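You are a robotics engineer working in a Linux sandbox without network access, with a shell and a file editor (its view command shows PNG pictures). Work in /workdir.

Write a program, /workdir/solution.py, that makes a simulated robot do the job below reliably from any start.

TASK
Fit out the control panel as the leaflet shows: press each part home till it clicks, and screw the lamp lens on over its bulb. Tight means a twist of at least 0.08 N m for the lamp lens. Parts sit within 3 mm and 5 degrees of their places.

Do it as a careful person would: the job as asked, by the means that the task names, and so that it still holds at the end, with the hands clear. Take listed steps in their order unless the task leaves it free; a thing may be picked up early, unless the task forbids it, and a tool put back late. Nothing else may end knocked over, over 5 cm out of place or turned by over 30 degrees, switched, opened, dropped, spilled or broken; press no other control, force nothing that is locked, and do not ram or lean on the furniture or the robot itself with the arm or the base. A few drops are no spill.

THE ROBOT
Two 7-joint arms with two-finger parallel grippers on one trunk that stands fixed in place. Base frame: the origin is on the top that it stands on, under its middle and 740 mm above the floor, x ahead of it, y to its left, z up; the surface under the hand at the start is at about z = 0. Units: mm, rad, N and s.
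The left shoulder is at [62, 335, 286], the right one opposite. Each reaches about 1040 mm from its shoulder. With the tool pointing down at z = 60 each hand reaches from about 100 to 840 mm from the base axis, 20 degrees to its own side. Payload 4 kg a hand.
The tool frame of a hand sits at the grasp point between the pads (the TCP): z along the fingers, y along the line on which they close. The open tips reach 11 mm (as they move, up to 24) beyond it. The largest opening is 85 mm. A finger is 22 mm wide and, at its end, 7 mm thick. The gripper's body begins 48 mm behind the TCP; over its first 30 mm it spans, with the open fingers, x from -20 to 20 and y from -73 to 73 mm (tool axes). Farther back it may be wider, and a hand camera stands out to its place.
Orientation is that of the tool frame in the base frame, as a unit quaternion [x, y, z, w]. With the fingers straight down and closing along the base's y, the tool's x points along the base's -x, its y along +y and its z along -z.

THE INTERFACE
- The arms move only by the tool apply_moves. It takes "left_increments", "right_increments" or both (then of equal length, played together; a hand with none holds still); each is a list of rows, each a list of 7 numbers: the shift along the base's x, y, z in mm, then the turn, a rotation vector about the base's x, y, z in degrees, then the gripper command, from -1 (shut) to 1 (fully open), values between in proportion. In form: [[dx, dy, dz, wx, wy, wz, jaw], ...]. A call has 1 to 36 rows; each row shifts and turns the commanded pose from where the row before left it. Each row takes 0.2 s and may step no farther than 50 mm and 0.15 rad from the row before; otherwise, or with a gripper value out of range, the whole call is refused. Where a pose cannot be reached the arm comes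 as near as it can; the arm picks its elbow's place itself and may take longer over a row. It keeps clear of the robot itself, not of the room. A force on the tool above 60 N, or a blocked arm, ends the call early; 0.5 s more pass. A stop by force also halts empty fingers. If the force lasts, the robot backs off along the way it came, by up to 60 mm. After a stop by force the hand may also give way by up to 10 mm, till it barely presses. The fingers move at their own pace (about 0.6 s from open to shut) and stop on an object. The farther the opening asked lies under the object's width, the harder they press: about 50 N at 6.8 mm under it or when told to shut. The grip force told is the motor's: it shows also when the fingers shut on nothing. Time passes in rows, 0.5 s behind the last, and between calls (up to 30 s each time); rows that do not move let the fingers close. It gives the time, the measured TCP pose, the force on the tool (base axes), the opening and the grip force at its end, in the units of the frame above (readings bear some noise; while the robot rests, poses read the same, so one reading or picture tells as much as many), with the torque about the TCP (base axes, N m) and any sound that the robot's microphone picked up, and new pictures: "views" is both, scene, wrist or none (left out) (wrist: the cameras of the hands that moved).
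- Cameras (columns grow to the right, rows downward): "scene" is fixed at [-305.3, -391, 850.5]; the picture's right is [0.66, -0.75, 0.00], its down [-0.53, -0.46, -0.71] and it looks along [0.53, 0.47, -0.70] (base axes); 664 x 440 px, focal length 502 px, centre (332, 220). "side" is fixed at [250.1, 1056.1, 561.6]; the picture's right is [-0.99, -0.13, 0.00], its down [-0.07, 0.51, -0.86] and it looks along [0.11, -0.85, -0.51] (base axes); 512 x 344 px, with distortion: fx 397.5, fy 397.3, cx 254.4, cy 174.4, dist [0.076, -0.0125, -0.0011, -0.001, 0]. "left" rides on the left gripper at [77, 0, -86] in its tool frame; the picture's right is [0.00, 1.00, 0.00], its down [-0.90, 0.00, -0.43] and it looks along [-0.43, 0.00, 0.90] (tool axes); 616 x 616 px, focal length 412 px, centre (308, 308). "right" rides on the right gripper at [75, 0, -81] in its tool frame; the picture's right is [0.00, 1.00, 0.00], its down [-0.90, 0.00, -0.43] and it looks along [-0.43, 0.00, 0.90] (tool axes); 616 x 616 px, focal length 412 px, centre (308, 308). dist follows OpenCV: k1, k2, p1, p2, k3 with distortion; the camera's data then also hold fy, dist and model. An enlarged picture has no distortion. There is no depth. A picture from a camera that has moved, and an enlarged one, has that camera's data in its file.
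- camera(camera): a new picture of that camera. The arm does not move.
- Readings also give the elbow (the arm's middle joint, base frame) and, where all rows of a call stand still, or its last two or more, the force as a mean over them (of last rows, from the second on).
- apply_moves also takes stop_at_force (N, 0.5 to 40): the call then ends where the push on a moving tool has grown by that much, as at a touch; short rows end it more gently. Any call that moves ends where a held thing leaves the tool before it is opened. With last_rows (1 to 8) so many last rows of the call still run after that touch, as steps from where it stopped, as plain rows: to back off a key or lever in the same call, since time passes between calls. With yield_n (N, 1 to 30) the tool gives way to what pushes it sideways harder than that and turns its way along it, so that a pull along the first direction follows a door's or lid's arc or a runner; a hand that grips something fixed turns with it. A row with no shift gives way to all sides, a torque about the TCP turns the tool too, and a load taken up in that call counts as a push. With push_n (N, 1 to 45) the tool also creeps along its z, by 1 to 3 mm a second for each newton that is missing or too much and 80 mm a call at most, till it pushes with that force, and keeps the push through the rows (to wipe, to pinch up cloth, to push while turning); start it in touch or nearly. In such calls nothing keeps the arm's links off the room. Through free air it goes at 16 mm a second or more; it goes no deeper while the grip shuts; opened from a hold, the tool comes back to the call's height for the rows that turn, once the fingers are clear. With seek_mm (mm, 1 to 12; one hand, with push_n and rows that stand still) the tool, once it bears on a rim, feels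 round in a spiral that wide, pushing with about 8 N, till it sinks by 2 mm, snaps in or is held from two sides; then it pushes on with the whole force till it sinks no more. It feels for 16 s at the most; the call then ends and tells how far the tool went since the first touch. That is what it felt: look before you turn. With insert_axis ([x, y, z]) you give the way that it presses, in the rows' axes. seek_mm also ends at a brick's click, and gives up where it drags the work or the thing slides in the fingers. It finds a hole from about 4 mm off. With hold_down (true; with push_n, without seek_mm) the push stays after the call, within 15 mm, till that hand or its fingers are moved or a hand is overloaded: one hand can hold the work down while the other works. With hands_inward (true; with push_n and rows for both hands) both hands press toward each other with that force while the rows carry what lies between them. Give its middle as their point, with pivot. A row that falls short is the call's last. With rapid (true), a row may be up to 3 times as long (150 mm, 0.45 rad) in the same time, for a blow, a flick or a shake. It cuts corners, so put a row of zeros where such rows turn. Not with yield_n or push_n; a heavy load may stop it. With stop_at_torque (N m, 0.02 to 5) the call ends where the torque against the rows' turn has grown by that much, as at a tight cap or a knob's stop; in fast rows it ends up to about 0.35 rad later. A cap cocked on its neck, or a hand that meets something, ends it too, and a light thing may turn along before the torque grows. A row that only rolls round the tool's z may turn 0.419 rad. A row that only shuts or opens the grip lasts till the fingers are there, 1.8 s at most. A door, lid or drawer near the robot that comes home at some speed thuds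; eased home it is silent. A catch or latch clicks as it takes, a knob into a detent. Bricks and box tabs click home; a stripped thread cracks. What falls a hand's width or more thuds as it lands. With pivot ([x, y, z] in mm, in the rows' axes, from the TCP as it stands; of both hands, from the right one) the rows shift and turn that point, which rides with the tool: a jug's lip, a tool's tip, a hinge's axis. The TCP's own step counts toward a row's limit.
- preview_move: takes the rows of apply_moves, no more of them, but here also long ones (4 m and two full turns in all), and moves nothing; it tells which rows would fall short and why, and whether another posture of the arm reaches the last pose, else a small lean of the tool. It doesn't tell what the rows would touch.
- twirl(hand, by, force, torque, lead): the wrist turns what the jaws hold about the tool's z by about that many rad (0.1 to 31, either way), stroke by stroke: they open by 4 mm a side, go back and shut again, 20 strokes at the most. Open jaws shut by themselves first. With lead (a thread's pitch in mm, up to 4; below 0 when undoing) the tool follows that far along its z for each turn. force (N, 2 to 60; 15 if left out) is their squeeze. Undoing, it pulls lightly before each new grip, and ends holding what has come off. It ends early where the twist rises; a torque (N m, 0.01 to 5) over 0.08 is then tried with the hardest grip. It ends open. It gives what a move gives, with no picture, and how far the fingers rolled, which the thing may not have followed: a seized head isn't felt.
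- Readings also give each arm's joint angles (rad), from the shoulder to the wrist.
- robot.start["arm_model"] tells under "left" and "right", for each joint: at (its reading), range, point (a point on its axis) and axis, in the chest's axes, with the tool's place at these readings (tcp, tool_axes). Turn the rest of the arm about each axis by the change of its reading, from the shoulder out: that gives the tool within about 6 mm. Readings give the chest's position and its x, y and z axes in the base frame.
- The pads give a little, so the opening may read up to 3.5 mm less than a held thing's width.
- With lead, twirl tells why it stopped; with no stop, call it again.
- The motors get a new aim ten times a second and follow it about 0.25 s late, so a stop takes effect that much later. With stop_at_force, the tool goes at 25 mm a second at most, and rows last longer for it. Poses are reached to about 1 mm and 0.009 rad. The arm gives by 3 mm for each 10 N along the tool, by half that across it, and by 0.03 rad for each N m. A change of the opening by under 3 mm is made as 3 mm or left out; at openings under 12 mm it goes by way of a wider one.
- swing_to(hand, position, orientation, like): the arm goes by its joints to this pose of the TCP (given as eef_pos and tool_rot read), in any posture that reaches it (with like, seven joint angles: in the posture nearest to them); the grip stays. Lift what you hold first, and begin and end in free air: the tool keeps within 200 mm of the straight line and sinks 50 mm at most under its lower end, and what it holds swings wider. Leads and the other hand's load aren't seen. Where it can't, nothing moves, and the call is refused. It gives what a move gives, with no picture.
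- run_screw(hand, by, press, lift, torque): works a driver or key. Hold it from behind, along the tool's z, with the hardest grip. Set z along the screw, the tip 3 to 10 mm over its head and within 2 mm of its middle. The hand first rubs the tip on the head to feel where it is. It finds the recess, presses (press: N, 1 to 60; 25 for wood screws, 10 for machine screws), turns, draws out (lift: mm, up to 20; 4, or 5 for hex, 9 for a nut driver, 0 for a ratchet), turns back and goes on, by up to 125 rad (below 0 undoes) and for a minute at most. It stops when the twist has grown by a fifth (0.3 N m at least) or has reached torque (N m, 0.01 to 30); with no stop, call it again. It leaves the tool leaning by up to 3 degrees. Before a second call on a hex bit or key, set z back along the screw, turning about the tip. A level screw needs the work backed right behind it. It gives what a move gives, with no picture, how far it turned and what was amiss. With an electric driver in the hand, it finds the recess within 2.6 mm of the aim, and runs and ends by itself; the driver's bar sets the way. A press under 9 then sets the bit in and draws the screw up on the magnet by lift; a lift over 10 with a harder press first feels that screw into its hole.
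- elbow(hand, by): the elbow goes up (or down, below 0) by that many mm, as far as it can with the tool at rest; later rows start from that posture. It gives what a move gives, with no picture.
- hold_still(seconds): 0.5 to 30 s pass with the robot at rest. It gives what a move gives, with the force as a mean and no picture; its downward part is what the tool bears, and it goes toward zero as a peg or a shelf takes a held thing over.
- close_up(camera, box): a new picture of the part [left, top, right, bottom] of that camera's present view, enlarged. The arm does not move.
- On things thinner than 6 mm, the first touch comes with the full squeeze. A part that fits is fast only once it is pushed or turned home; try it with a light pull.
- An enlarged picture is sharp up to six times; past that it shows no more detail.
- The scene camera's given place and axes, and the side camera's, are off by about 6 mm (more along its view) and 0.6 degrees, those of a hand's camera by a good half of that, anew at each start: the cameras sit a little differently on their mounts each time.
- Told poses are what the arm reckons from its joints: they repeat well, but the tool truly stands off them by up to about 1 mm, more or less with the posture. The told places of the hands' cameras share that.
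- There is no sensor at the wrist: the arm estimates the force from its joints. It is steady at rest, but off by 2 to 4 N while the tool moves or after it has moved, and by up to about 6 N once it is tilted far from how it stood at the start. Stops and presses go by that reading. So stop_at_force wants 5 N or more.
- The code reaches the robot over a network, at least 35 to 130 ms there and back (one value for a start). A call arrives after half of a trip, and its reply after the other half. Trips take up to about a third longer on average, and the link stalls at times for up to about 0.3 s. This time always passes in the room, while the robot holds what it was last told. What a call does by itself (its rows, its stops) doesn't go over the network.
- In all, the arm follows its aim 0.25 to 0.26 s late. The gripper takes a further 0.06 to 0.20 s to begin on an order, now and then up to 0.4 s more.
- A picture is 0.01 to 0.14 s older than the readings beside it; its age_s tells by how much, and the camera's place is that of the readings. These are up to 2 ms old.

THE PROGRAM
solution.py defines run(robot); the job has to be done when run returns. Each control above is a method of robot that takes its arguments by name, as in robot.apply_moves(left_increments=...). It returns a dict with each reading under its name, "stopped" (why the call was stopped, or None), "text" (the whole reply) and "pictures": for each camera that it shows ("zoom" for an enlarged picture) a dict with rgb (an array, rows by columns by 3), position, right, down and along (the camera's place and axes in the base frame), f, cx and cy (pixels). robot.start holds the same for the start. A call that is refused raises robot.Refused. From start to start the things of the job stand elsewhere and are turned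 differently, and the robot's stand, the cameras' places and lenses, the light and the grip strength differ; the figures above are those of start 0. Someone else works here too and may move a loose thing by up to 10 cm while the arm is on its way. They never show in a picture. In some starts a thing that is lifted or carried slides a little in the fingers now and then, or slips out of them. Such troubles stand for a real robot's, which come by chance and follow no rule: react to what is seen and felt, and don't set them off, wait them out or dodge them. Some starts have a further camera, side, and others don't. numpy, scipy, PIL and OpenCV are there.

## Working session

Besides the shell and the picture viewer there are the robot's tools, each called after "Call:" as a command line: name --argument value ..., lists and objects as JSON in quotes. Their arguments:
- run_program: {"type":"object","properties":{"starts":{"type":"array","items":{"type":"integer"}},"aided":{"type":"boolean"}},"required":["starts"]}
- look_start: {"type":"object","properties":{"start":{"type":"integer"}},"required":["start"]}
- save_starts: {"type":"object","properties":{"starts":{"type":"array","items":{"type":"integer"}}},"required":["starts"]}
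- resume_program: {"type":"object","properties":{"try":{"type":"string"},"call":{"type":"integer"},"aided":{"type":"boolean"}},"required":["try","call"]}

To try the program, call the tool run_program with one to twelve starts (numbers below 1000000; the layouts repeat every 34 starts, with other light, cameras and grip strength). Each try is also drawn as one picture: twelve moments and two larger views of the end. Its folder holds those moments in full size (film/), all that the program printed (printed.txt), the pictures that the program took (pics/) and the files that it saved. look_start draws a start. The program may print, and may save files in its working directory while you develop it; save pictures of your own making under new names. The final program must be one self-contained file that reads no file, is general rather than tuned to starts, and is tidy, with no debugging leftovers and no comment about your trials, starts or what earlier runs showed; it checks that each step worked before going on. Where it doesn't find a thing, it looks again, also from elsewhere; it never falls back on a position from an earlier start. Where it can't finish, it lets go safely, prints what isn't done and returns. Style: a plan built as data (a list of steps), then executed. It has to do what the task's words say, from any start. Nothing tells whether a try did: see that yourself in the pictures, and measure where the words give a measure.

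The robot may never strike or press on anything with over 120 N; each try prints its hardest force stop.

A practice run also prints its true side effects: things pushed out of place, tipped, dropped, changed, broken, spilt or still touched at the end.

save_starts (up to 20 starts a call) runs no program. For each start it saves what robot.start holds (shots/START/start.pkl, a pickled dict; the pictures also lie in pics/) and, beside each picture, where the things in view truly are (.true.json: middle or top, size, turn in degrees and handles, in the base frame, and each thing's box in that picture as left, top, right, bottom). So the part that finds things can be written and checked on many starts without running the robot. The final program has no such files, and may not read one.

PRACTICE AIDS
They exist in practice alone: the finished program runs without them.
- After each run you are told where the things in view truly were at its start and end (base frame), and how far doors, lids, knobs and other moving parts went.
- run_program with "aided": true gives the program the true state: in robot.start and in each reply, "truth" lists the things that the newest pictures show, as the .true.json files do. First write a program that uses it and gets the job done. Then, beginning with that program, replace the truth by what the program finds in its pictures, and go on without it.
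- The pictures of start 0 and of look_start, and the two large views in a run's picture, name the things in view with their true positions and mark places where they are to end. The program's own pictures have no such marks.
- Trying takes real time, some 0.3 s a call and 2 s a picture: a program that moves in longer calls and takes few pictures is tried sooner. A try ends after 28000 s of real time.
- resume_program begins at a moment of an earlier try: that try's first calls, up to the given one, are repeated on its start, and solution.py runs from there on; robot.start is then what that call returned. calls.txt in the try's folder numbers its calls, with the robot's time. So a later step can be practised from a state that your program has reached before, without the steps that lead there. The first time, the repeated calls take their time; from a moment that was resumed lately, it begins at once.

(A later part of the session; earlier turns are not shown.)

```bash
cd /workdir && cat src/40_models.py src/45_grips.py
```

```text
class Solid:
    """A convex piece of one material. A crease is two ends and the two faces' normals."""

    def __init__(self, corners, material, creases=(), rounding=0.0, crisp=True):
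        self.corners, self.material, self.crisp = np.asarray(corners, float), material, crisp
        self.creases = np.array(creases, float).reshape(-1, 4, 3)
        self.low, self.high = self.corners.min(0), self.corners.max(0)
        self.block = block((self.low + self.high) / 2, self.high - self.low, rounding)
        self.hull = ConvexHull(self.corners)
        facings = np.unique(self.hull.equations[:, :3].round(6) + 0.0, axis=0)
        self.facings = facings if len(facings) < 36 else FACINGS
        self.reach = (self.corners @ self.facings.T).max(0)

    def entry(self, eye, rays, shrink=0.0):
        """How far along each ray the solid begins; infinite where the ray misses it."""
        rate = rays @ self.facings.T
        rate[np.abs(rate) < 1e-9] = 1e-9
        t = (self.reach - shrink - self.facings @ eye) / rate
        near = np.where(rate < 0, t, -np.inf).max(1)
        far = np.where(rate > 0, t, np.inf).min(1)
        return np.where((near < far) & (near > 0), near, np.inf)

    def contains(self, points, margin=0.0):
        return (points @ self.hull.equations[:, :3].T + self.hull.equations[:, 3] < margin).all(1)

    def surface(self, count, rng):
        """Evenly spread points on the solid, and its normals there."""
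        corners = self.corners[self.hull.simplices]
        area = np.linalg.norm(np.cross(corners[:, 1] - corners[:, 0], corners[:, 2] - corners[:, 0]), axis=1)
        faces = rng.choice(len(area), 3 * count + 40, p=area / area.sum())
        pool = (corners[faces] * rng.dirichlet(np.ones(3), len(faces))[..., None]).sum(1)
        spaced = pool + 0.3 * math.sqrt(self.hull.area / count) * self.hull.equations[faces, :3]
        chosen, distance = [], np.full(len(pool), np.inf)
        for _ in range(count):
            chosen.append(distance.argmax())
            distance = np.minimum(distance, ((spaced - spaced[chosen[-1]]) ** 2).sum(1))
        return pool[chosen], self.hull.equations[faces[chosen], :3]


def box(material, x, y, z, size, rounding=0.0, crisp=True):
    """A box with its underside's middle at x, y, z."""
    half = np.array(size, float) / 2
    middle = np.array([x, y, z + half[2]])
    octant = unit([[1, 0, 0], [0, 1, 0], [0, 0, 1], [2, 1, 0], [1, 2, 0], [0, 2, 1], [0, 1, 2],
                   [1, 0, 2], [2, 0, 1], [1, 1, 1]]) if rounding else np.zeros((1, 3))
    corners = (CORNERS[:, None] * (half - rounding + rounding * octant)).reshape(-1, 3)
    creases = []
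    for (a, b, c), s, t in itertools.product(((X, Y, Z), (Y, Z, X), (Z, X, Y)), (-1, 1), (-1, 1)):
        edge = middle + (s * a + t * b) * (half - 0.29 * rounding)
        creases.append([edge - c * (half - rounding), edge + c * (half - rounding), s * a, t * b])
    return Solid(middle + corners, material, creases if min(size) > 1.2 and rounding < 2.1 else (), rounding, crisp)


def lathe(material, x, y, profile, rims=(), sides=32):
    """A round solid from (radius, z) pairs; rims are the profile's points that show as creases."""
    a = np.arange(sides) * 2 * math.pi / sides
    out = np.column_stack([np.cos(a), np.sin(a), 0 * a])
    rings = [out * r + [x, y, z] for r, z in profile]
    creases = []
    for k in rims:
        face = -Z if k == 0 else Z
        creases += [[rings[k][i - 1], rings[k][i], unit(out[i - 1] + out[i]), face] for i in range(sides)]
    rounding = 0.4 * min(2 * max(r for r, _ in profile), profile[-1][1] - profile[0][1])
    return Solid(np.vstack(rings), material, creases, rounding)


def disc(material, x, y, z, radius, height):
    return lathe(material, x, y, [(radius, z), (radius, z + height)], rims=(0, 1) if height > 1.2 else ())


def pin(x, y, radius, length):
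    return lathe("metal", x, y, [(0.3 * radius, -length), (radius, 1.4 * radius - length), (radius, 0)], sides=12)


def contour(solids, eye, ahead, count):
    """About count points on the edges that show from the eye, the edges' directions, and the length per point."""
    axes, segments, owners = frame(ahead, [0.48, 0.6, 0.64]), [], []
    for k, solid in enumerate(solids):
        local = (solid.corners - eye) @ axes
        ring = solid.corners[cv2.convexHull((1e3 * local[:, :2] / local[:, 2:]).astype(np.float32), returnPoints=False)[:, 0]]
        facing = (unit(eye - solid.creases[:, :1]) * solid.creases[:, 2:]).sum(2).min(1) > 0.15
        segments += [np.stack([ring, np.roll(ring, -1, 0)], 1), solid.creases[facing, :2]]
        owners += [k if solid.crisp else -1] * (len(ring) + facing.sum())
    starts, ends = np.vstack(segments).swapaxes(0, 1)
    length = np.linalg.norm(np.cross(ends - starts, unit(starts - eye)), axis=1) * (np.array(owners) >= 0) + 1e-9
    run = np.r_[0, np.cumsum(length)]
    places = (np.arange(count) + 0.5) * run[-1] / count
    i = np.searchsorted(run, places) - 1
    points = starts[i] + ((places - run[i]) / length[i])[:, None] * (ends - starts)[i]
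    owners, shown, near = np.array(owners)[i], np.ones(count, bool), 1 - 0.4 / np.linalg.norm(points - eye, axis=1)
    for k, solid in enumerate(solids):
        shown &= (owners == k) | (solid.entry(eye, points - eye, 0.02) > near)
    return points, unit(ends - starts)[i], shown * run[-1] / count


class Model:
    """A rigid thing made of solids, with points on its faces and edges by which a pose is judged."""

    DIRECTIONS = sphere_points(150).astype(np.float32)

    def __init__(self, solids, count=0, upright=False):
        self.solids, self.upright = solids, upright
        self.corners = np.vstack([s.corners for s in solids])
        self.low, self.high = self.corners.min(0), self.corners.max(0)
        body = np.vstack([s.corners for s in solids if s.material == solids[0].material])
        self.middle, self.size = (body.min(0) + body.max(0)) / 2, np.ptp(body, axis=0)
        self.radius = np.linalg.norm(self.corners - self.middle, axis=1).max()
        self.blocks = np.array([s.block for s in solids if (s.high - s.low).min() > 0.5])
        if count:
            self.spread(count)

    def spread(self, count):
        rng, total, samples = np.random.default_rng(1), sum(s.hull.area for s in self.solids), []
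        for k, solid in enumerate(self.solids):
            number = max(8, round(count * solid.hull.area / total))
            points, normals = solid.surface(number, rng)
            bare = ~np.any([s.contains(points + 0.02 * normals) for s in self.solids], axis=0)
            area = solid.hull.area / number * (2.5 if solid.hull.area < 0.08 * total and count < 500 else 1)
            samples += [(*p, *n, area, k) for p, n in zip(points[bare], normals[bare])]
        samples = np.array(samples, np.float32)
        self.points, self.normals, self.areas, owners = samples[:, :3], samples[:, 3:6], samples[:, 6], samples[:, 7]
        self.materials = np.array([MATERIALS.index(self.solids[int(k)].material) for k in owners], np.int32)
        eyes = self.middle + 8 * self.radius * self.DIRECTIONS
        self.shown = np.tile(self.areas, (len(eyes), 1))
        for k, solid in enumerate(self.solids):
            for shown, eye in zip(self.shown, eyes):
                shown[(owners != k) & (solid.entry(eye, self.points - eye, 0.01) < 1)] = 0
        edges = zip(*(contour(self.solids, eye, self.middle - eye, count // 2) for eye in eyes))
        self.edges, self.tangents, self.lengths = (np.array(e, np.float32) for e in edges)


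LEAFLET_TOP = np.array([148.0, 0.0, 265.0])
RELAY_HOLES = list(itertools.product((-8, 8), (-5.5, 5.5)))
TIMER_HOLES = [(-10, -11), (-10, 11), (12, 0)]
PLUG_HOLES = [(0, -12), (0, 0), (0, 12)]
SEATS = {
    "link plug": [(68, -48, 24), (68, -118, 24)],
    "fuse": [(68, 125, 26), (68, 73, 26), (68, 21, 26)],
    "timer": [(-10, -84, 26)],
    "relay": [(-10, 125, 26), (-10, 69, 26), (-10, 13, 26)],
    "bulb": [(-76, 122, 38.8)],
    "lens": [(-76, 122, 28)],
    "green button": [(-76, 42, 30)],
    "black button": [(-76, -38, 30)],
    "red button": [(-76, -118, 30)],
}


def panel_solids():
    """The panel, with the origin under its middle and the bar of buttons toward -x."""
    solids = [box("grey", 0, 0, 0, (226, 319, 4), crisp=False), box("dark", -83, 0, 15.5, (62, 320, 10.8), 1),
              box("white", -105, 0, 26.3, (18, 312, 0.05)), box("grey", 24, 0, 4, (9.6, 300, 14)),
              box("white", -10, 0, 4, (33.3, 300, 3.8))]
    for s in (-1, 1):
        solids += [box("grey", s * 112, 0, 0, (2.7, 320, 15.5)), box("grey", 0, s * 158.7, 0, (226.6, 2.7, 15.5))]
        for x in (-90, 90):
            solids += [box("grey", x, s * 171, 0, (26, 24, 3)), disc("metal", x, s * 172.5, 3, 7.2, 8)]
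    for kind, material, size, holes, radius in (("relay", "dark", (46, 28), RELAY_HOLES, 2.9),
                                                ("timer", "dark", (50, 48), TIMER_HOLES, 3.4),
                                                ("link plug", "green", (18, 42), PLUG_HOLES, 2.7),
                                                ("fuse", "white", (70, 30), [], 0)):
        for x, y, z in SEATS[kind]:
            solids.append(box(material, x, y, 4, (*size, z - 4)))
            solids += [disc("dark", x + dx, y + dy, z, radius, 0.05) for dx, dy in holes]
    solids += [box("dark", x + dx, y, z, (12.6, 5, 0.05)) for x, y, z in SEATS["fuse"] for dx in (-17, 17)]
    for x, y, _ in SEATS["green button"] + SEATS["black button"] + SEATS["red button"]:
        solids += [disc("metal", x, y, 26.3, 16, 3.7), lathe("white", x, y, [(5, 30), (5, 36.8), (3.4, 38.3)])]
    x, y, z = SEATS["bulb"][0]
    return solids + [disc("metal", x, y, 26.3, 16, 1.7), disc("dark", x, y, 28, 10, z - 28), disc("dark", x, y, z, 5.9, 0.05)]


def part_solids():
    """The parts as they stand when fitted, with the origin in the middle of the face that they sit on."""
    button = [(13.5, 0), (13.5, 14.8), (12, 16.2)]
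    return {
        "link plug": [box("green", 0, 0, 0, (14, 38, 19), 0.8)] + [pin(x, y, 1.2, 8.8) for x, y in PLUG_HOLES]
        + [disc("metal", x, y, 19, 2.4, 0.4) for x, y in PLUG_HOLES],
        "fuse": [box("porcelain", 0, 0, 0, (54, 24, 11), 2), box("porcelain", 0, 0, 11, (44, 17, 17), 3),
                 box("maroon", 0, 0, 28, (18, 7, 0.2))] + [box("brass", x, 0, -10.5, (9, 2.7, 10.5)) for x in (-17, 17)],
        "timer": [box("beige", 0, 0, 0, (44, 44, 45.5), 1.5), box("dial", 0, 0, 45.5, (40, 40, 0.1)),
                  disc("dark", 2.3, 0, 45.5, 10.6, 4), box("maroon", -22, 0, 30, (0.2, 36, 12))]
        + [pin(x, y, 1.8, 10) for x, y in TIMER_HOLES],
        "relay": [box("blue", 0, 0, 5, (28, 22, 31), 1.3), box("dark", 0, 0, 0, (28, 22, 5)),
                  box("orange", 0, 0, 36, (12, 8, 0.1))]
        + [pin(x, y, 1.5, 8.2) for x, y in RELAY_HOLES],
        "bulb": [lathe("white", 0, 0, [(7, 0), (7, 10.8), (5.5, 14), (3, 15.4)], rims=(0,)),
                 lathe("metal", 0, 0, [(3, -9), (4.5, -7), (4.5, 0)])],
        "lens": [lathe("orange", 0, 0, [(14.5, 0), (14.5, 27.8), (13, 31.8), (7, 34.7), (1, 35.2)], rims=(0,))],
        "green button": [lathe("green", 0, 0, button, rims=(1,))],
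        "black button": [lathe("dark", 0, 0, button, rims=(1,))],
        "red button": [lathe("red", 0, 0, [(12, 0), (20, 9.3), (20, 17), (17, 21), (10, 23), (1, 24)])],
    }


def holder_solids(depth):
    return [box("pine", 0, 0, 0, (depth, 160, 18))]


def leaflet_solids():
    """A sheet that leans back over a base, with the middle of its foot at the origin."""
    sheet = [(x + dx, y, z) for x, z in ((0, 0), (LEAFLET_TOP[0], LEAFLET_TOP[2])) for y in (-210, 210) for dx in (0, 2)]
    sheet, axes = Solid(sheet, "paper"), frame(LEAFLET_TOP, Y)
    sheet.block = block(LEAFLET_TOP / 2 + 17 * axes[:, 0], (40, 432, np.linalg.norm(LEAFLET_TOP) + 12), 0, axes)
    return [sheet, box("paper", 97, 0, 0, (192, 420, 1))]
# Where pads may bear on a part: the closing axis, the width, half the face's breadth, the face's span along
# the part's axis, and the span that the pads must keep to.
ANYWHERE = (-99, 99)
FACES = {
    "link plug": [(X, 14, 18, (1, 18), ANYWHERE), (Y, 38, 6, (1, 18), ANYWHERE)],
    "fuse": [(Y, 17, 19, (12, 26), (13, 99)), (X, 44, 6, (12, 26), (13, 99)),
             (X, 54, 10, (1, 10), ANYWHERE), (Y, 24, 25, (1, 10), ANYWHERE)],
    "timer": [(X, 44, 20, (1, 44), ANYWHERE), (Y, 44, 20, (1, 44), ANYWHERE)],
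    "relay": [(X, 28, 10, (0, 35), ANYWHERE), (Y, 22, 13, (0, 35), ANYWHERE)],
    "bulb": [(Y, 14, 4, (0, 11), ANYWHERE), (Y, 9, 3.5, (-7.5, -1), (-99, -0.7))],
    "lens": [(Y, 29, 5, (0, 28), ANYWHERE)],
    "green button": [(Y, 27, 5, (0, 15), ANYWHERE)],
    "black button": [(Y, 27, 5, (0, 15), ANYWHERE)],
    "red button": [(Y, 40, 5, (9, 17.5), ANYWHERE)],
}
# By how many degrees a part may be turned about its axis and still be the same.
SYMMETRY = {"link plug": 180, "fuse": 180, "timer": 360, "relay": 180}
ROUND = 30
LEAST_SPARE = 3.0


def spins(kind):
    return [pose(turn(Z, angle)) for angle in range(0, 360, SYMMETRY.get(kind, ROUND))]


def tidied(kind, T, like=None):
    """The pose that looks the same as T and lies nearest to another; round parts else get a level y axis."""
    if kind not in SYMMETRY:
        level = np.cross(Z, T[:3, 2]) + 1e-3 * Y if like is None else like[:3, 1]
        return pose(frame(T[:3, 2], level), T[:3, 3])
    return T if like is None else max((T @ spin for spin in spins(kind)), key=lambda S: S[:3, 0] @ like[:3, 0])


def grips_of(kind, model):
    """All ways to hold a part: the tool's pose in the part's frame, the width, how well the pads bear,
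    how much of the part's top stays bare, and whether the grip serves for fitting the part."""
    batches, top = [], model.middle[2] + model.size[2] / 2
    for (closing, width, half, span, bounds), angle, side in itertools.product(FACES[kind], range(-165, 181, 15), (1, -1)):
        R = frame(turn(closing, angle) @ -Z, side * closing)
        patch = grid_of(np.linspace(-half, half, 9), np.linspace(*span, 16))
        patch = (patch[..., :1] * np.cross(closing, Z) + patch[..., 1:] * Z) @ R
        middle, nearest = patch.mean((0, 1)), patch[..., 2].min()
        tips = grid_of(middle[0] + np.arange(-18, 19, 2), [0], nearest + np.arange(4.5, 34, 1.5)).reshape(-1, 3)
        under = patch - tips[:, None, None]
        under = (np.abs(under[..., 0]) < 11) & (under[..., 2] < -0.5)
        even = (under & under[:, ::-1]).mean((1, 2))
        area = 2 * half * np.ptp(span) * ((even + under.mean((1, 2))) / 2 if kind in SYMMETRY else even)
        heights = (tips[:, None] + [[-11, 0, 0], [11, 0, 0], [-11, 0, -37], [11, 0, -37]]) @ R[2]
        good = ((area > 35) & (heights.min(1) > bounds[0]) & (heights.max(1) < bounds[1])
                & (tips[:, 2] - (model.corners @ R[:, 2]).min() < 42))
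        aside = np.abs(tips[:, 0] - middle[0])
        batch = np.zeros(good.sum(), [("pose", float, (4, 4)), ("width", float), ("merit", float), ("bare", float), ("fits", bool)])
        batch["pose"] = poses_of(np.tile(R, (len(tips), 1, 1)), (tips - Z * tip_reach(width)) @ R.T)[good]
        batch["width"] = width
        batch["merit"] = (np.sqrt(np.minimum(area / 320, 1)) - aside / 200)[good]
        batch["bare"] = top - heights.max(1)[good]
        batch["fits"] = (abs(angle) <= (0 if kind == "lens" else 30)) & (aside < 1)[good] & (heights.min(1) > 1.5)[good]
        batches.append(batch)
    grips = np.concatenate(batches)
    if kind in SYMMETRY:
        return grips
    turns = np.array(spins(kind)[:180 // ROUND]).repeat(len(grips), 0)
    grips = np.tile(grips, 180 // ROUND)
    grips["pose"] = turns @ grips["pose"]
    return grips


def closing_blocks(width, spare):
    """The room that the gripper takes while it closes on a part from this much to spare on either side."""
    opening = min(width + 2 * spare, OPEN)
    blocks = gripper_blocks(opening)
    blocks[:, 2] += tip_reach(width) - tip_reach(opening)
    blocks[:2, 1] -= np.sign(blocks[:2, 1]) * (opening - width) / 4
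    blocks[:2, 13] += (opening - width) / 4
    return blocks


def grip_room(grips, T, obstacles, spare=LEAST_SPARE, most=6.0):
    """For each grip on a part at the pose T, how far the gripper stays from the obstacles."""
    room = np.zeros(len(grips))
    for width in np.unique(grips["width"]):
        own, blocks = np.flatnonzero(grips["width"] == width), closing_blocks(width, spare)
        room[own] = clearance(placed(T @ grips["pose"][own], blocks[:2]), obstacles, most)
        own = own[room[own] > 0]
        if len(own):
            room[own] = np.minimum(room[own], clearance(placed(T @ grips["pose"][own], blocks[2:]), obstacles, most + 1) - 1)
    return room


def widest_spare(grip, T, obstacles):
    """How far the fingers can open beyond a grip without coming nearer to anything."""
    need = min(grip_room(grip[None], T, obstacles)[0] - 0.1, 2.5)
    return next((spare for spare in (8.0, 6.0, 4.5) if grip_room(grip[None], T, obstacles, spare)[0] > need), LEAST_SPARE)
```

```bash
cd /workdir && cat src/50_vision.py
```

```text
ALBEDO = {"wood": 0.0, "grey": 0.48, "white": 0.75, "pine": 0.4}
BEARINGS = 8
EDGE_WORTH = 5.0
WOBBLE = np.array([0.3, 0.3, 0.3, 0.0006, 0.0006, 0.0006])
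MOUNT_SPREAD = np.array([5, 5, 10, 0.01, 0.01, 0.01])


def spread_of(mm, degrees):
    return np.r_[np.broadcast_to(mm, 3), np.radians(np.broadcast_to(degrees, 3))]


def screens(blocks):
    """Blocks as (solids, pose) pairs, for what only hides things."""
    return [([Solid((CORNERS[:, None] * b[12:15] + b[15] * FACINGS).reshape(-1, 3), None)],
             pose(b[3:12].reshape(3, 3).T, b[:3])) for b in blocks]


class Camera:
    """A pinhole camera and a picture of it."""

    def __init__(self, T, f, centre, rgb):
        self.pose, self.f, self.centre, self.rgb = T, f, centre, rgb
        self.size = np.array(rgb.shape[1::-1])

    @property
    def eye(self):
        return self.pose[:3, 3]

    def project(self, points):
        local = (points - self.eye) @ self.pose[:3, :3]
        return local[..., :2] / np.maximum(local[..., 2:], 1) * self.f + self.centre, local[..., 2]

    def rays(self, pixels):
        return np.concatenate([(pixels - self.centre) / self.f, np.ones((*pixels.shape[:-1], 1))], -1) @ self.pose[:3, :3].T


class View(Camera):
    """A picture at the resolution for searching, and what the known things lead one to expect in its pixels."""

    def __init__(self, picture, hand, distance):
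        axes = np.column_stack([picture[name] for name in ("right", "down", "along")])
        self.told = pose(Rotation.from_matrix(axes).as_matrix(), picture["position"])
        rgb, centre = np.ascontiguousarray(picture["rgb"][..., :3]), np.array([picture["cx"], picture["cy"]])
        self.sharp = Camera(self.told, picture["f"], centre - 0.5, rgb)
        shrink = max(1, round(0.5 * picture["f"] / distance))
        rgb = cv2.resize(rgb, None, fx=1 / shrink, fy=1 / shrink, interpolation=cv2.INTER_AREA)
        super().__init__(self.told, picture["f"] / shrink, centre / shrink - 0.5, rgb)
        self.hand, self.scale, self.cast, self.robot, self.open_light = hand, self.f / distance, np.zeros(2), [], True
        self.edges = self.edge_maps()

    def mounted(self, mount):
        self.pose = self.sharp.pose = self.told @ mount
        return self

    def lookup(self, points):
        """The pixel of each point, and whether the point shows there."""
        pixels, depth = self.project(points)
        u, v = np.moveaxis(np.clip(pixels + 0.5, 0, self.size - 1).astype(int), -1, 0)
        inside = ((pixels >= 0) & (pixels <= self.size - 1)).all(-1) & (depth > 20)
        return (v, u), inside & (depth < self.depth[v, u] + 2.5)

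    def edge_maps(self):
        """Per bearing of an edge's normal, how near each pixel lies to such an edge, less what is usual around it."""
        image = cv2.GaussianBlur(cv2.log(self.rgb.astype(np.float32) + 30), (0, 0), 0.8)
        dx, dy = (cv2.Sobel(image, -1, *order, scale=1 / 8) for order in ((1, 0), (0, 1)))
        xx, yy, xy = (dx * dx).mean(2), (dy * dy).mean(2), (dx * dy).mean(2)
        angle, slope = 0.5 * np.arctan2(2 * xy, xx - yy), 1000 * np.sqrt(xx + yy)
        found = cv2.Canny(*((slope * wave(angle)).astype(np.int16) for wave in (np.cos, np.sin)), 22, 45, L2gradient=True)
        maps, window = [], 2 * int(12 * self.scale) + 1
        for k in range(BEARINGS):
            apart = (found == 0) | (np.cos(2 * angle - 2 * math.pi * k / BEARINGS) < 0.75)
            distance = cv2.distanceTransform(apart.astype(np.uint8), cv2.DIST_L2, 3)
            near = 1 / (1 + np.minimum(distance / max(1.2, 0.9 * self.scale), 50) ** 2)
            maps.append((100 * (near - cv2.blur(near, (window, window)) - 0.15)).astype(np.int8))
        return np.array(maps)

    def expect(self, things):
        """Work out depth and material in each pixel from (solids, pose) pairs."""
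        self.depth = np.full(self.size[::-1], 3000, np.float32)
        self.label = np.full(self.size[::-1], UNKNOWN, np.uint8)
        for solids, T in things + self.robot:
            self.draw(solids, T)
        a, b, light = self.tones()
        light = light - self.lighting(a, b, light)
        blown = np.clip((self.rgb.min(2) - np.float32(238)) / 14, 0, 1)
        self.tone = tone_index(a * (1 - blown), b * (1 - blown), light + blown * np.maximum(0.95 - light, 0))
        return self.explain()

    def draw(self, solids, T):
        eye = apply(inverse(T), self.eye)
        for solid in solids:
            pixels, depth = self.project(apply(T, solid.corners))
            left, top = np.clip(pixels.min(0), 0, self.size).astype(int)
            right, bottom = np.clip(pixels.max(0) + 2, 0, self.size).astype(int)
            if depth.max() < 20 or right - left < 2 or bottom - top < 2:
                continue
            columns, rows = (right - left + 1) // 2, (bottom - top + 1) // 2
            grid = np.stack(np.meshgrid(left - 0.5 + (np.arange(columns) + 0.5) * (right - left) / columns,
                                        top - 0.5 + (np.arange(rows) + 0.5) * (bottom - top) / rows), -1)
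            depth = solid.entry(eye, self.rays(grid).reshape(-1, 3) @ T[:3, :3]).reshape(rows, columns)
            depth = cv2.resize(depth.astype(np.float32), (right - left, bottom - top), interpolation=cv2.INTER_NEAREST_EXACT)
            nearer = depth < self.depth[top:bottom, left:right] + 0.3
            self.depth[top:bottom, left:right][nearer] = depth[nearer]
            self.label[top:bottom, left:right][nearer] = MATERIALS.index(solid.material) if solid.material else UNKNOWN

    def tones(self):
        """Two ratios between the colours, and the brightness, all as logarithms."""
        red, green, blue = cv2.split(cv2.log(cv2.GaussianBlur(self.rgb.astype(np.float32), (0, 0), 0.6) + 12))
        return red - green - np.float32(self.cast[0]), green - blue - np.float32(self.cast[1]), (red + green + blue) / 3

    def lighting(self, a, b, light):
        """How bright the bench's wood would be around each pixel."""
        usual = np.array([(*COLOURS[name][:2], ALBEDO.get(name, np.nan)) for name in MATERIALS] + [(0, 0, np.nan)], np.float32)
        miss = np.dstack([a, b, light])[::6, ::6] - usual[self.label[::6, ::6]]
        level = miss[..., 2]
        known = np.isfinite(level) & (np.hypot(miss[..., 0], miss[..., 1]) < 0.15)
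        if known.mean() < 0.08:
            return np.float32(np.median(light) - 0.2)
        field = np.full_like(level, np.median(level[known]))
        level = np.where(known, level, field)
        for tolerance, blur in ((0.3, 22 * self.scale), (0.15, 14 * self.scale), (0.1, 8 * self.scale)):
            weight = known / (1 + ((level - field) / tolerance) ** 2) ** 2 + np.float32(1e-3)
            field = cv2.GaussianBlur(weight * level, (0, 0), blur) / cv2.GaussianBlur(weight, (0, 0), blur)
        return cv2.resize(field, tuple(map(int, self.size)))

    def explain(self):
        """How well each pixel suits what is expected there or just beside it, as a logarithm."""
        usual = np.zeros(self.label.shape, np.float32)
        for k in np.flatnonzero(np.bincount(self.label.ravel())):
            near = cv2.dilate((self.label == k).astype(np.uint8), np.ones((5, 5), np.uint8)) > 0
            suits = SUITS[k, ANY_SLOPE if k else UP].take(self.tone[near]) if k < UNKNOWN else 0.8
            usual[near] = np.maximum(usual[near], suits)
        self.usual = np.log((usual if self.open_light else 0 * usual + 0.15) + np.float32(0.2))
        return self

    def reach(self, x, y, z):
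        """For points in the camera's axes: their pixels' flat indices, and whether they show."""
        scale = np.float32(self.f) / np.maximum(z, 20)
        u, v = x * scale + np.float32(self.centre[0] + 0.5), y * scale + np.float32(self.centre[1] + 0.5)
        inside = (u >= 0) & (u < self.size[0]) & (v >= 0) & (v < self.size[1]) & (z > 20)
        index = (v.astype(np.int32) * int(self.size[0]) + u.astype(np.int32)) * inside
        return index, inside & (z < self.depth.take(index) + 2.5)


def evidence(model, poses, view):
    """For each pose: the evidence of colours, that of edges, and the area of the model that shows."""
    results = []
    for batch in np.array_split(poses.astype(np.float32), 1 + len(poses) // 300):
        local = inverse(view.pose).astype(np.float32) @ batch
        R, t = local[:, :3, :3], local[:, :3, 3]
        toward = unit(-np.einsum("nji,nj->ni", R, t) - model.middle).astype(np.float32)
        side = (toward @ model.DIRECTIONS.T).argmax(1)
        index, shown = view.reach(*(R[:, i] @ model.points.T + t[:, i, None] for i in range(3)))
        weight = np.maximum(toward @ model.normals.T, 0) * model.shown[side] * shown
        rise = batch[:, 2, :3] @ model.normals.T
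        shade = sum((rise > slope).astype(np.int32) for slope in SLOPES) if view.open_light else IN_HAND
        gain = FAVOUR.take((model.materials * len(SHADES) + shade) * FAVOUR.shape[2] + view.tone.take(index))
        colours = (weight * (gain - view.usual.take(index))).sum(1)
        x, y, z = (R @ model.edges[side].swapaxes(1, 2) + t[..., None]).swapaxes(0, 1)
        dx, dy, dz = (R @ model.tangents[side].swapaxes(1, 2)).swapaxes(0, 1)
        index, shown = view.reach(x, y, z)
        bearing = (np.arctan2(x * dz - dx * z, dy * z - y * dz) * (BEARINGS / math.pi) + BEARINGS + 0.5).astype(np.int32)
        edges = (view.edges.take(bearing % BEARINGS * view.depth.size + index) * model.lengths[side] * shown).sum(1)
        results.append([colours, edges * EDGE_WORTH / 100, weight.sum(1)])
    return np.hstack(results)


def judge(model, poses, views):
    """The evidence for each pose, less charges for sinking into the bench and for an unlikely attitude."""
    sunk = np.maximum(-1.5 - (poses[:, 2, :3] @ model.points.T).min(1) - poses[:, 2, 3], 0) * (model.radius < 60)
    colours, edges, area = sum(evidence(model, poses, view) for view in views)
    return colours + edges - area * (0.1 * sunk + 0.15 * model.upright * np.minimum(4 * (1 - poses[:, 2, 2]), 1))


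def climb(model, poses, views, spread, rounds=8, tries=24, axes=None, keep=1.0):
    """Improve each pose by ever smaller random steps; gives the poses, best first, and their scores."""
    rng, axes = np.random.default_rng(2), np.eye(3) if axes is None else axes
    poses = np.array(poses).reshape(-1, 4, 4)
    for k in range(rounds):
        steps = rng.normal(0, 1, (len(poses), tries, 6)) * spread * 0.75 ** k * rng.uniform(0.2, 1, (len(poses), tries, 1))
        steps[:, 0] = 0
        turns = Rotation.from_rotvec(steps[..., 3:].reshape(-1, 3) @ axes.T).as_matrix()
        trial = poses.repeat(tries, 0)
        middles = trial[:, :3, :3] @ model.middle + trial[:, :3, 3] + steps[..., :3].reshape(-1, 3) @ axes.T
        turns = turns @ trial[:, :3, :3]
        trial = poses_of(turns, middles - turns @ model.middle)
        scores = judge(model, trial, views).reshape(-1, tries)
        order = np.argsort(-scores.max(1))[:math.ceil(keep * len(poses))]
        poses, scores = trial.reshape(-1, tries, 4, 4)[order, scores.argmax(1)[order]], scores.max(1)[order]
    return poses, scores


def outline(model, T, view):
    """Points on the model's visible edges, and the edges' normals in the sharp picture."""
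    camera, solids = view.sharp, []
    for solid in model.solids:
        pixels, depth = camera.project(apply(T, solid.corners))
        if depth.min() > 20 and (pixels.max(0) > 0).all() and (pixels.min(0) < camera.size).all():
            solids.append(solid)
    if not solids:
        return np.empty((0, 3)), np.empty((0, 2))
    local = inverse(T) @ view.pose
    points, tangents, lengths = contour(solids, local[:3, 3], local[:3, 2], 300 if model.radius < 60 else 2400)
    pixels, depth = camera.project(apply(T, points))
    normals = unit(camera.project(apply(T, points + 0.1 * tangents))[0] - pixels)[:, ::-1] * [1, -1]
    keep = (lengths > 0) & ((pixels > 5) & (pixels < camera.size - 6)).all(1)
    for side in (-2, 2):
        u, v = np.clip((pixels + 0.5) * view.f / camera.f + side * normals, 0, view.size - 1).astype(int).T
        keep &= depth < view.depth[v, u] + 5
    return points[keep], normals[keep]


def find_edges(model, T, view, reach):
    """Edge points of the model, the planes through the camera in which the picture has them, and their contrast."""
    points, normals = outline(model, T, view)
    if not len(points):
        return points, points, np.empty(0)
    camera = view.sharp
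    pixels, depth = camera.project(apply(T, points))
    reach = float(np.clip(reach * camera.f / np.median(depth), 1.5, 40))
    offsets = np.arange(-math.ceil(reach) - 2, math.ceil(reach) + 2.1, 0.5)
    image, profile = cv2.GaussianBlur(camera.rgb.astype(np.float32), (0, 0), 0.7), 0
    for along in (-1.5, 0, 1.5):
        line = ((pixels + along * normals[:, ::-1] * [1, -1])[:, None] + offsets[:, None] * normals[:, None]).astype(np.float32)
        profile = profile + cv2.remap(image, line[..., 0], line[..., 1], cv2.INTER_LINEAR, borderMode=cv2.BORDER_REPLICATE) / 3
    slope = np.linalg.norm(profile[:, 4:] - profile[:, :-4], axis=2)
    before, here, after, offsets = slope[:, :-2], slope[:, 1:-1], slope[:, 2:], offsets[3:-3]
    merit = ((here >= before) & (here > after)) * np.minimum(here, 40) * np.exp(-0.5 * (offsets / (0.6 * reach)) ** 2)
    best = np.arange(len(points)), merit.argmax(1)
    offset = offsets[best[1]] + 0.25 * (before - after)[best] / np.minimum((before - 2 * here + after)[best], -1e-6)
    planes = unit(np.column_stack([camera.f * normals, -(normals * (pixels - camera.centre)).sum(1) - offset]))
    return points, planes, np.where(merit[best] > 0, here[best], 0)


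def adjust(found, views, start, axes, spread, tolerances, state=None, mounts=False):
    """Least squares for a step of the thing about the axes, a wobble of each view and a step of each camera mount."""
    count = len(views)
    prior = np.r_[spread, np.tile(WOBBLE, count), np.tile(MOUNT_SPREAD * (1 if mounts else 1e-4), 2)] ** -2.0
    state = np.zeros(len(prior)) if state is None else state
    for tolerance in tolerances:
        centred = axes @ nudge(state)
        T = centred @ inverse(axes) @ start
        normal, pull = np.diag(prior), prior * state
        for k, (view, (points, planes, contrast)) in enumerate(zip(views, found)):
            own, mount = np.arange(6) + 6 * (k + 1), np.arange(6) + 6 * (count + 1 + (view.hand == "right"))
            camera = view.pose @ nudge(state[own] + state[mount])
            local = apply(inverse(camera) @ T, points)
            miss = (planes * local).sum(1)
            facing = planes @ camera[:3, :3].T @ axes[:3, :3]
            lever = (apply(T, points) - centred[:3, 3]) @ axes[:3, :3]
            by_camera = -np.hstack([planes, np.cross(local, planes)])
            J = np.hstack([facing, np.cross(lever, facing), by_camera, by_camera])
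            scale = np.maximum(tolerance, 0.45 * local[:, 2] / view.sharp.f)
            weight = 0.15 * np.clip(contrast / 12 - 0.3, 0, 1) / scale ** 2 / (1 + (miss / scale) ** 2) ** 2
            columns = np.r_[np.arange(6), own, mount]
            normal[np.ix_(columns, columns)] += J.T @ (J * weight[:, None])
            pull[columns] += J.T @ (weight * miss)
        state = state - np.linalg.solve(normal, pull)
    return axes @ nudge(state) @ inverse(axes) @ start, state


def fit(model, start, views, reaches, spread, axes=None, guess=None):
    """The pose near start at which the model's edges lie on the pictures' edges, and the share of them that does."""
    axes = pose(None, apply(start, model.middle)) if axes is None else axes
    T = start if guess is None else guess
    state = np.r_[step_of(inverse(axes) @ T @ inverse(start) @ axes), np.zeros(6 * len(views) + 12)]
    for reach in reaches:
        seen = [view.pose @ inverse(view.pose @ nudge(state[6 * k + 6:6 * k + 12])) @ T for k, view in enumerate(views)]
        found = [find_edges(model, S, view, reach) for S, view in zip(seen, views)]
        T, state = adjust(found, views, start, axes, spread, reach * np.array([0.8, 0.5, 0.3, 0.3]), state)
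    shares = []
    for k, (view, (points, planes, contrast)) in enumerate(zip(views, found)):
        local = apply(inverse(view.pose @ nudge(state[6 * k + 6:6 * k + 12])) @ T, points)
        close = np.abs((planes * local).sum(1)) < np.maximum(0.35, 0.8 * local[:, 2] / view.sharp.f)
        shares += list(close * np.clip(contrast / 10 - 0.3, 0, 1))
    return T, sum(shares) / (len(shares) + 5)


ANY_TURN = Rotation.random(900, random_state=3).as_matrix()
CUBE_TURNS = Rotation.create_group("O").as_matrix()
LYING_TURNS = np.array([turn(Z, yaw) @ R for yaw in range(0, 90, 10) for R in CUBE_TURNS])


def centred(model, turns, middles):
    return poses_of(turns, middles - turns @ model.middle)


def best_poses(model, poses, views, count):
    return poses[np.argsort(-judge(model, poses, views))[:count]]


def sharpen(model, poses, views, reaches=(2, 1.5, 1, 0.6)):
    """Fit the edges from several poses; gives the best fit and the share of its edges that show."""
    fits = [fit(model, T, views, reaches, spread_of(3, 8)) for T in poses]
    scores = judge(model, np.array([T for T, _ in fits]), views)
    return fits[np.argmax(scores + len(views) * model.radius ** 2 * np.array([share for _, share in fits]))]


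def locate(model, middle, views, guesses=()):
    """The pose of a part that lies about at this place in any attitude, and the share of its edges that show."""
    lying = centred(model, LYING_TURNS, middle)
    lying[:, 2, 3] = -(LYING_TURNS[:, 2] @ model.corners.T).min(1)
    seeds = [best_poses(model, centred(model, ANY_TURN, middle), views, 20), best_poses(model, lying, views, 20)]
    poses, _ = climb(model, np.vstack(seeds + [np.reshape(guesses, (-1, 4, 4))]), views, spread_of(5, 12), 8, 16, keep=0.75)
    first, _ = fit(model, poses[0], views, (2, 1.5), spread_of(3, 8))
    turned = centred(model, first[:3, :3] @ CUBE_TURNS, apply(first, model.middle))
    poses, _ = climb(model, np.vstack([turned, poses]), views, spread_of(2.5, 8), 7, 16, keep=0.75)
    return sharpen(model, poses[:3], views)


def lookalikes(model):
    """The turns of a part about its middle that leave the bulk of it where it is."""
    return [about(model.middle, R) for R in CUBE_TURNS if np.abs(np.abs(R) @ model.size - model.size).max() < 2.5]


def track(model, T, views, axes, spread):
    """Follow a part that is expected at the pose T, give or take the spread; gives its pose and share of edges."""
    axes = pose(axes, apply(T, model.middle))
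    poses, _ = climb(model, [T] * 6, views, 2 * spread, 8, 24, axes[:3, :3], 0.8)
    fits = [fit(model, T, views, (1.5, 1, 0.7, 0.6), spread, axes, guess) for guess in (T, poses[0])]
    return fits[int(fits[1][1] > fits[0][1] + 0.04)]
```

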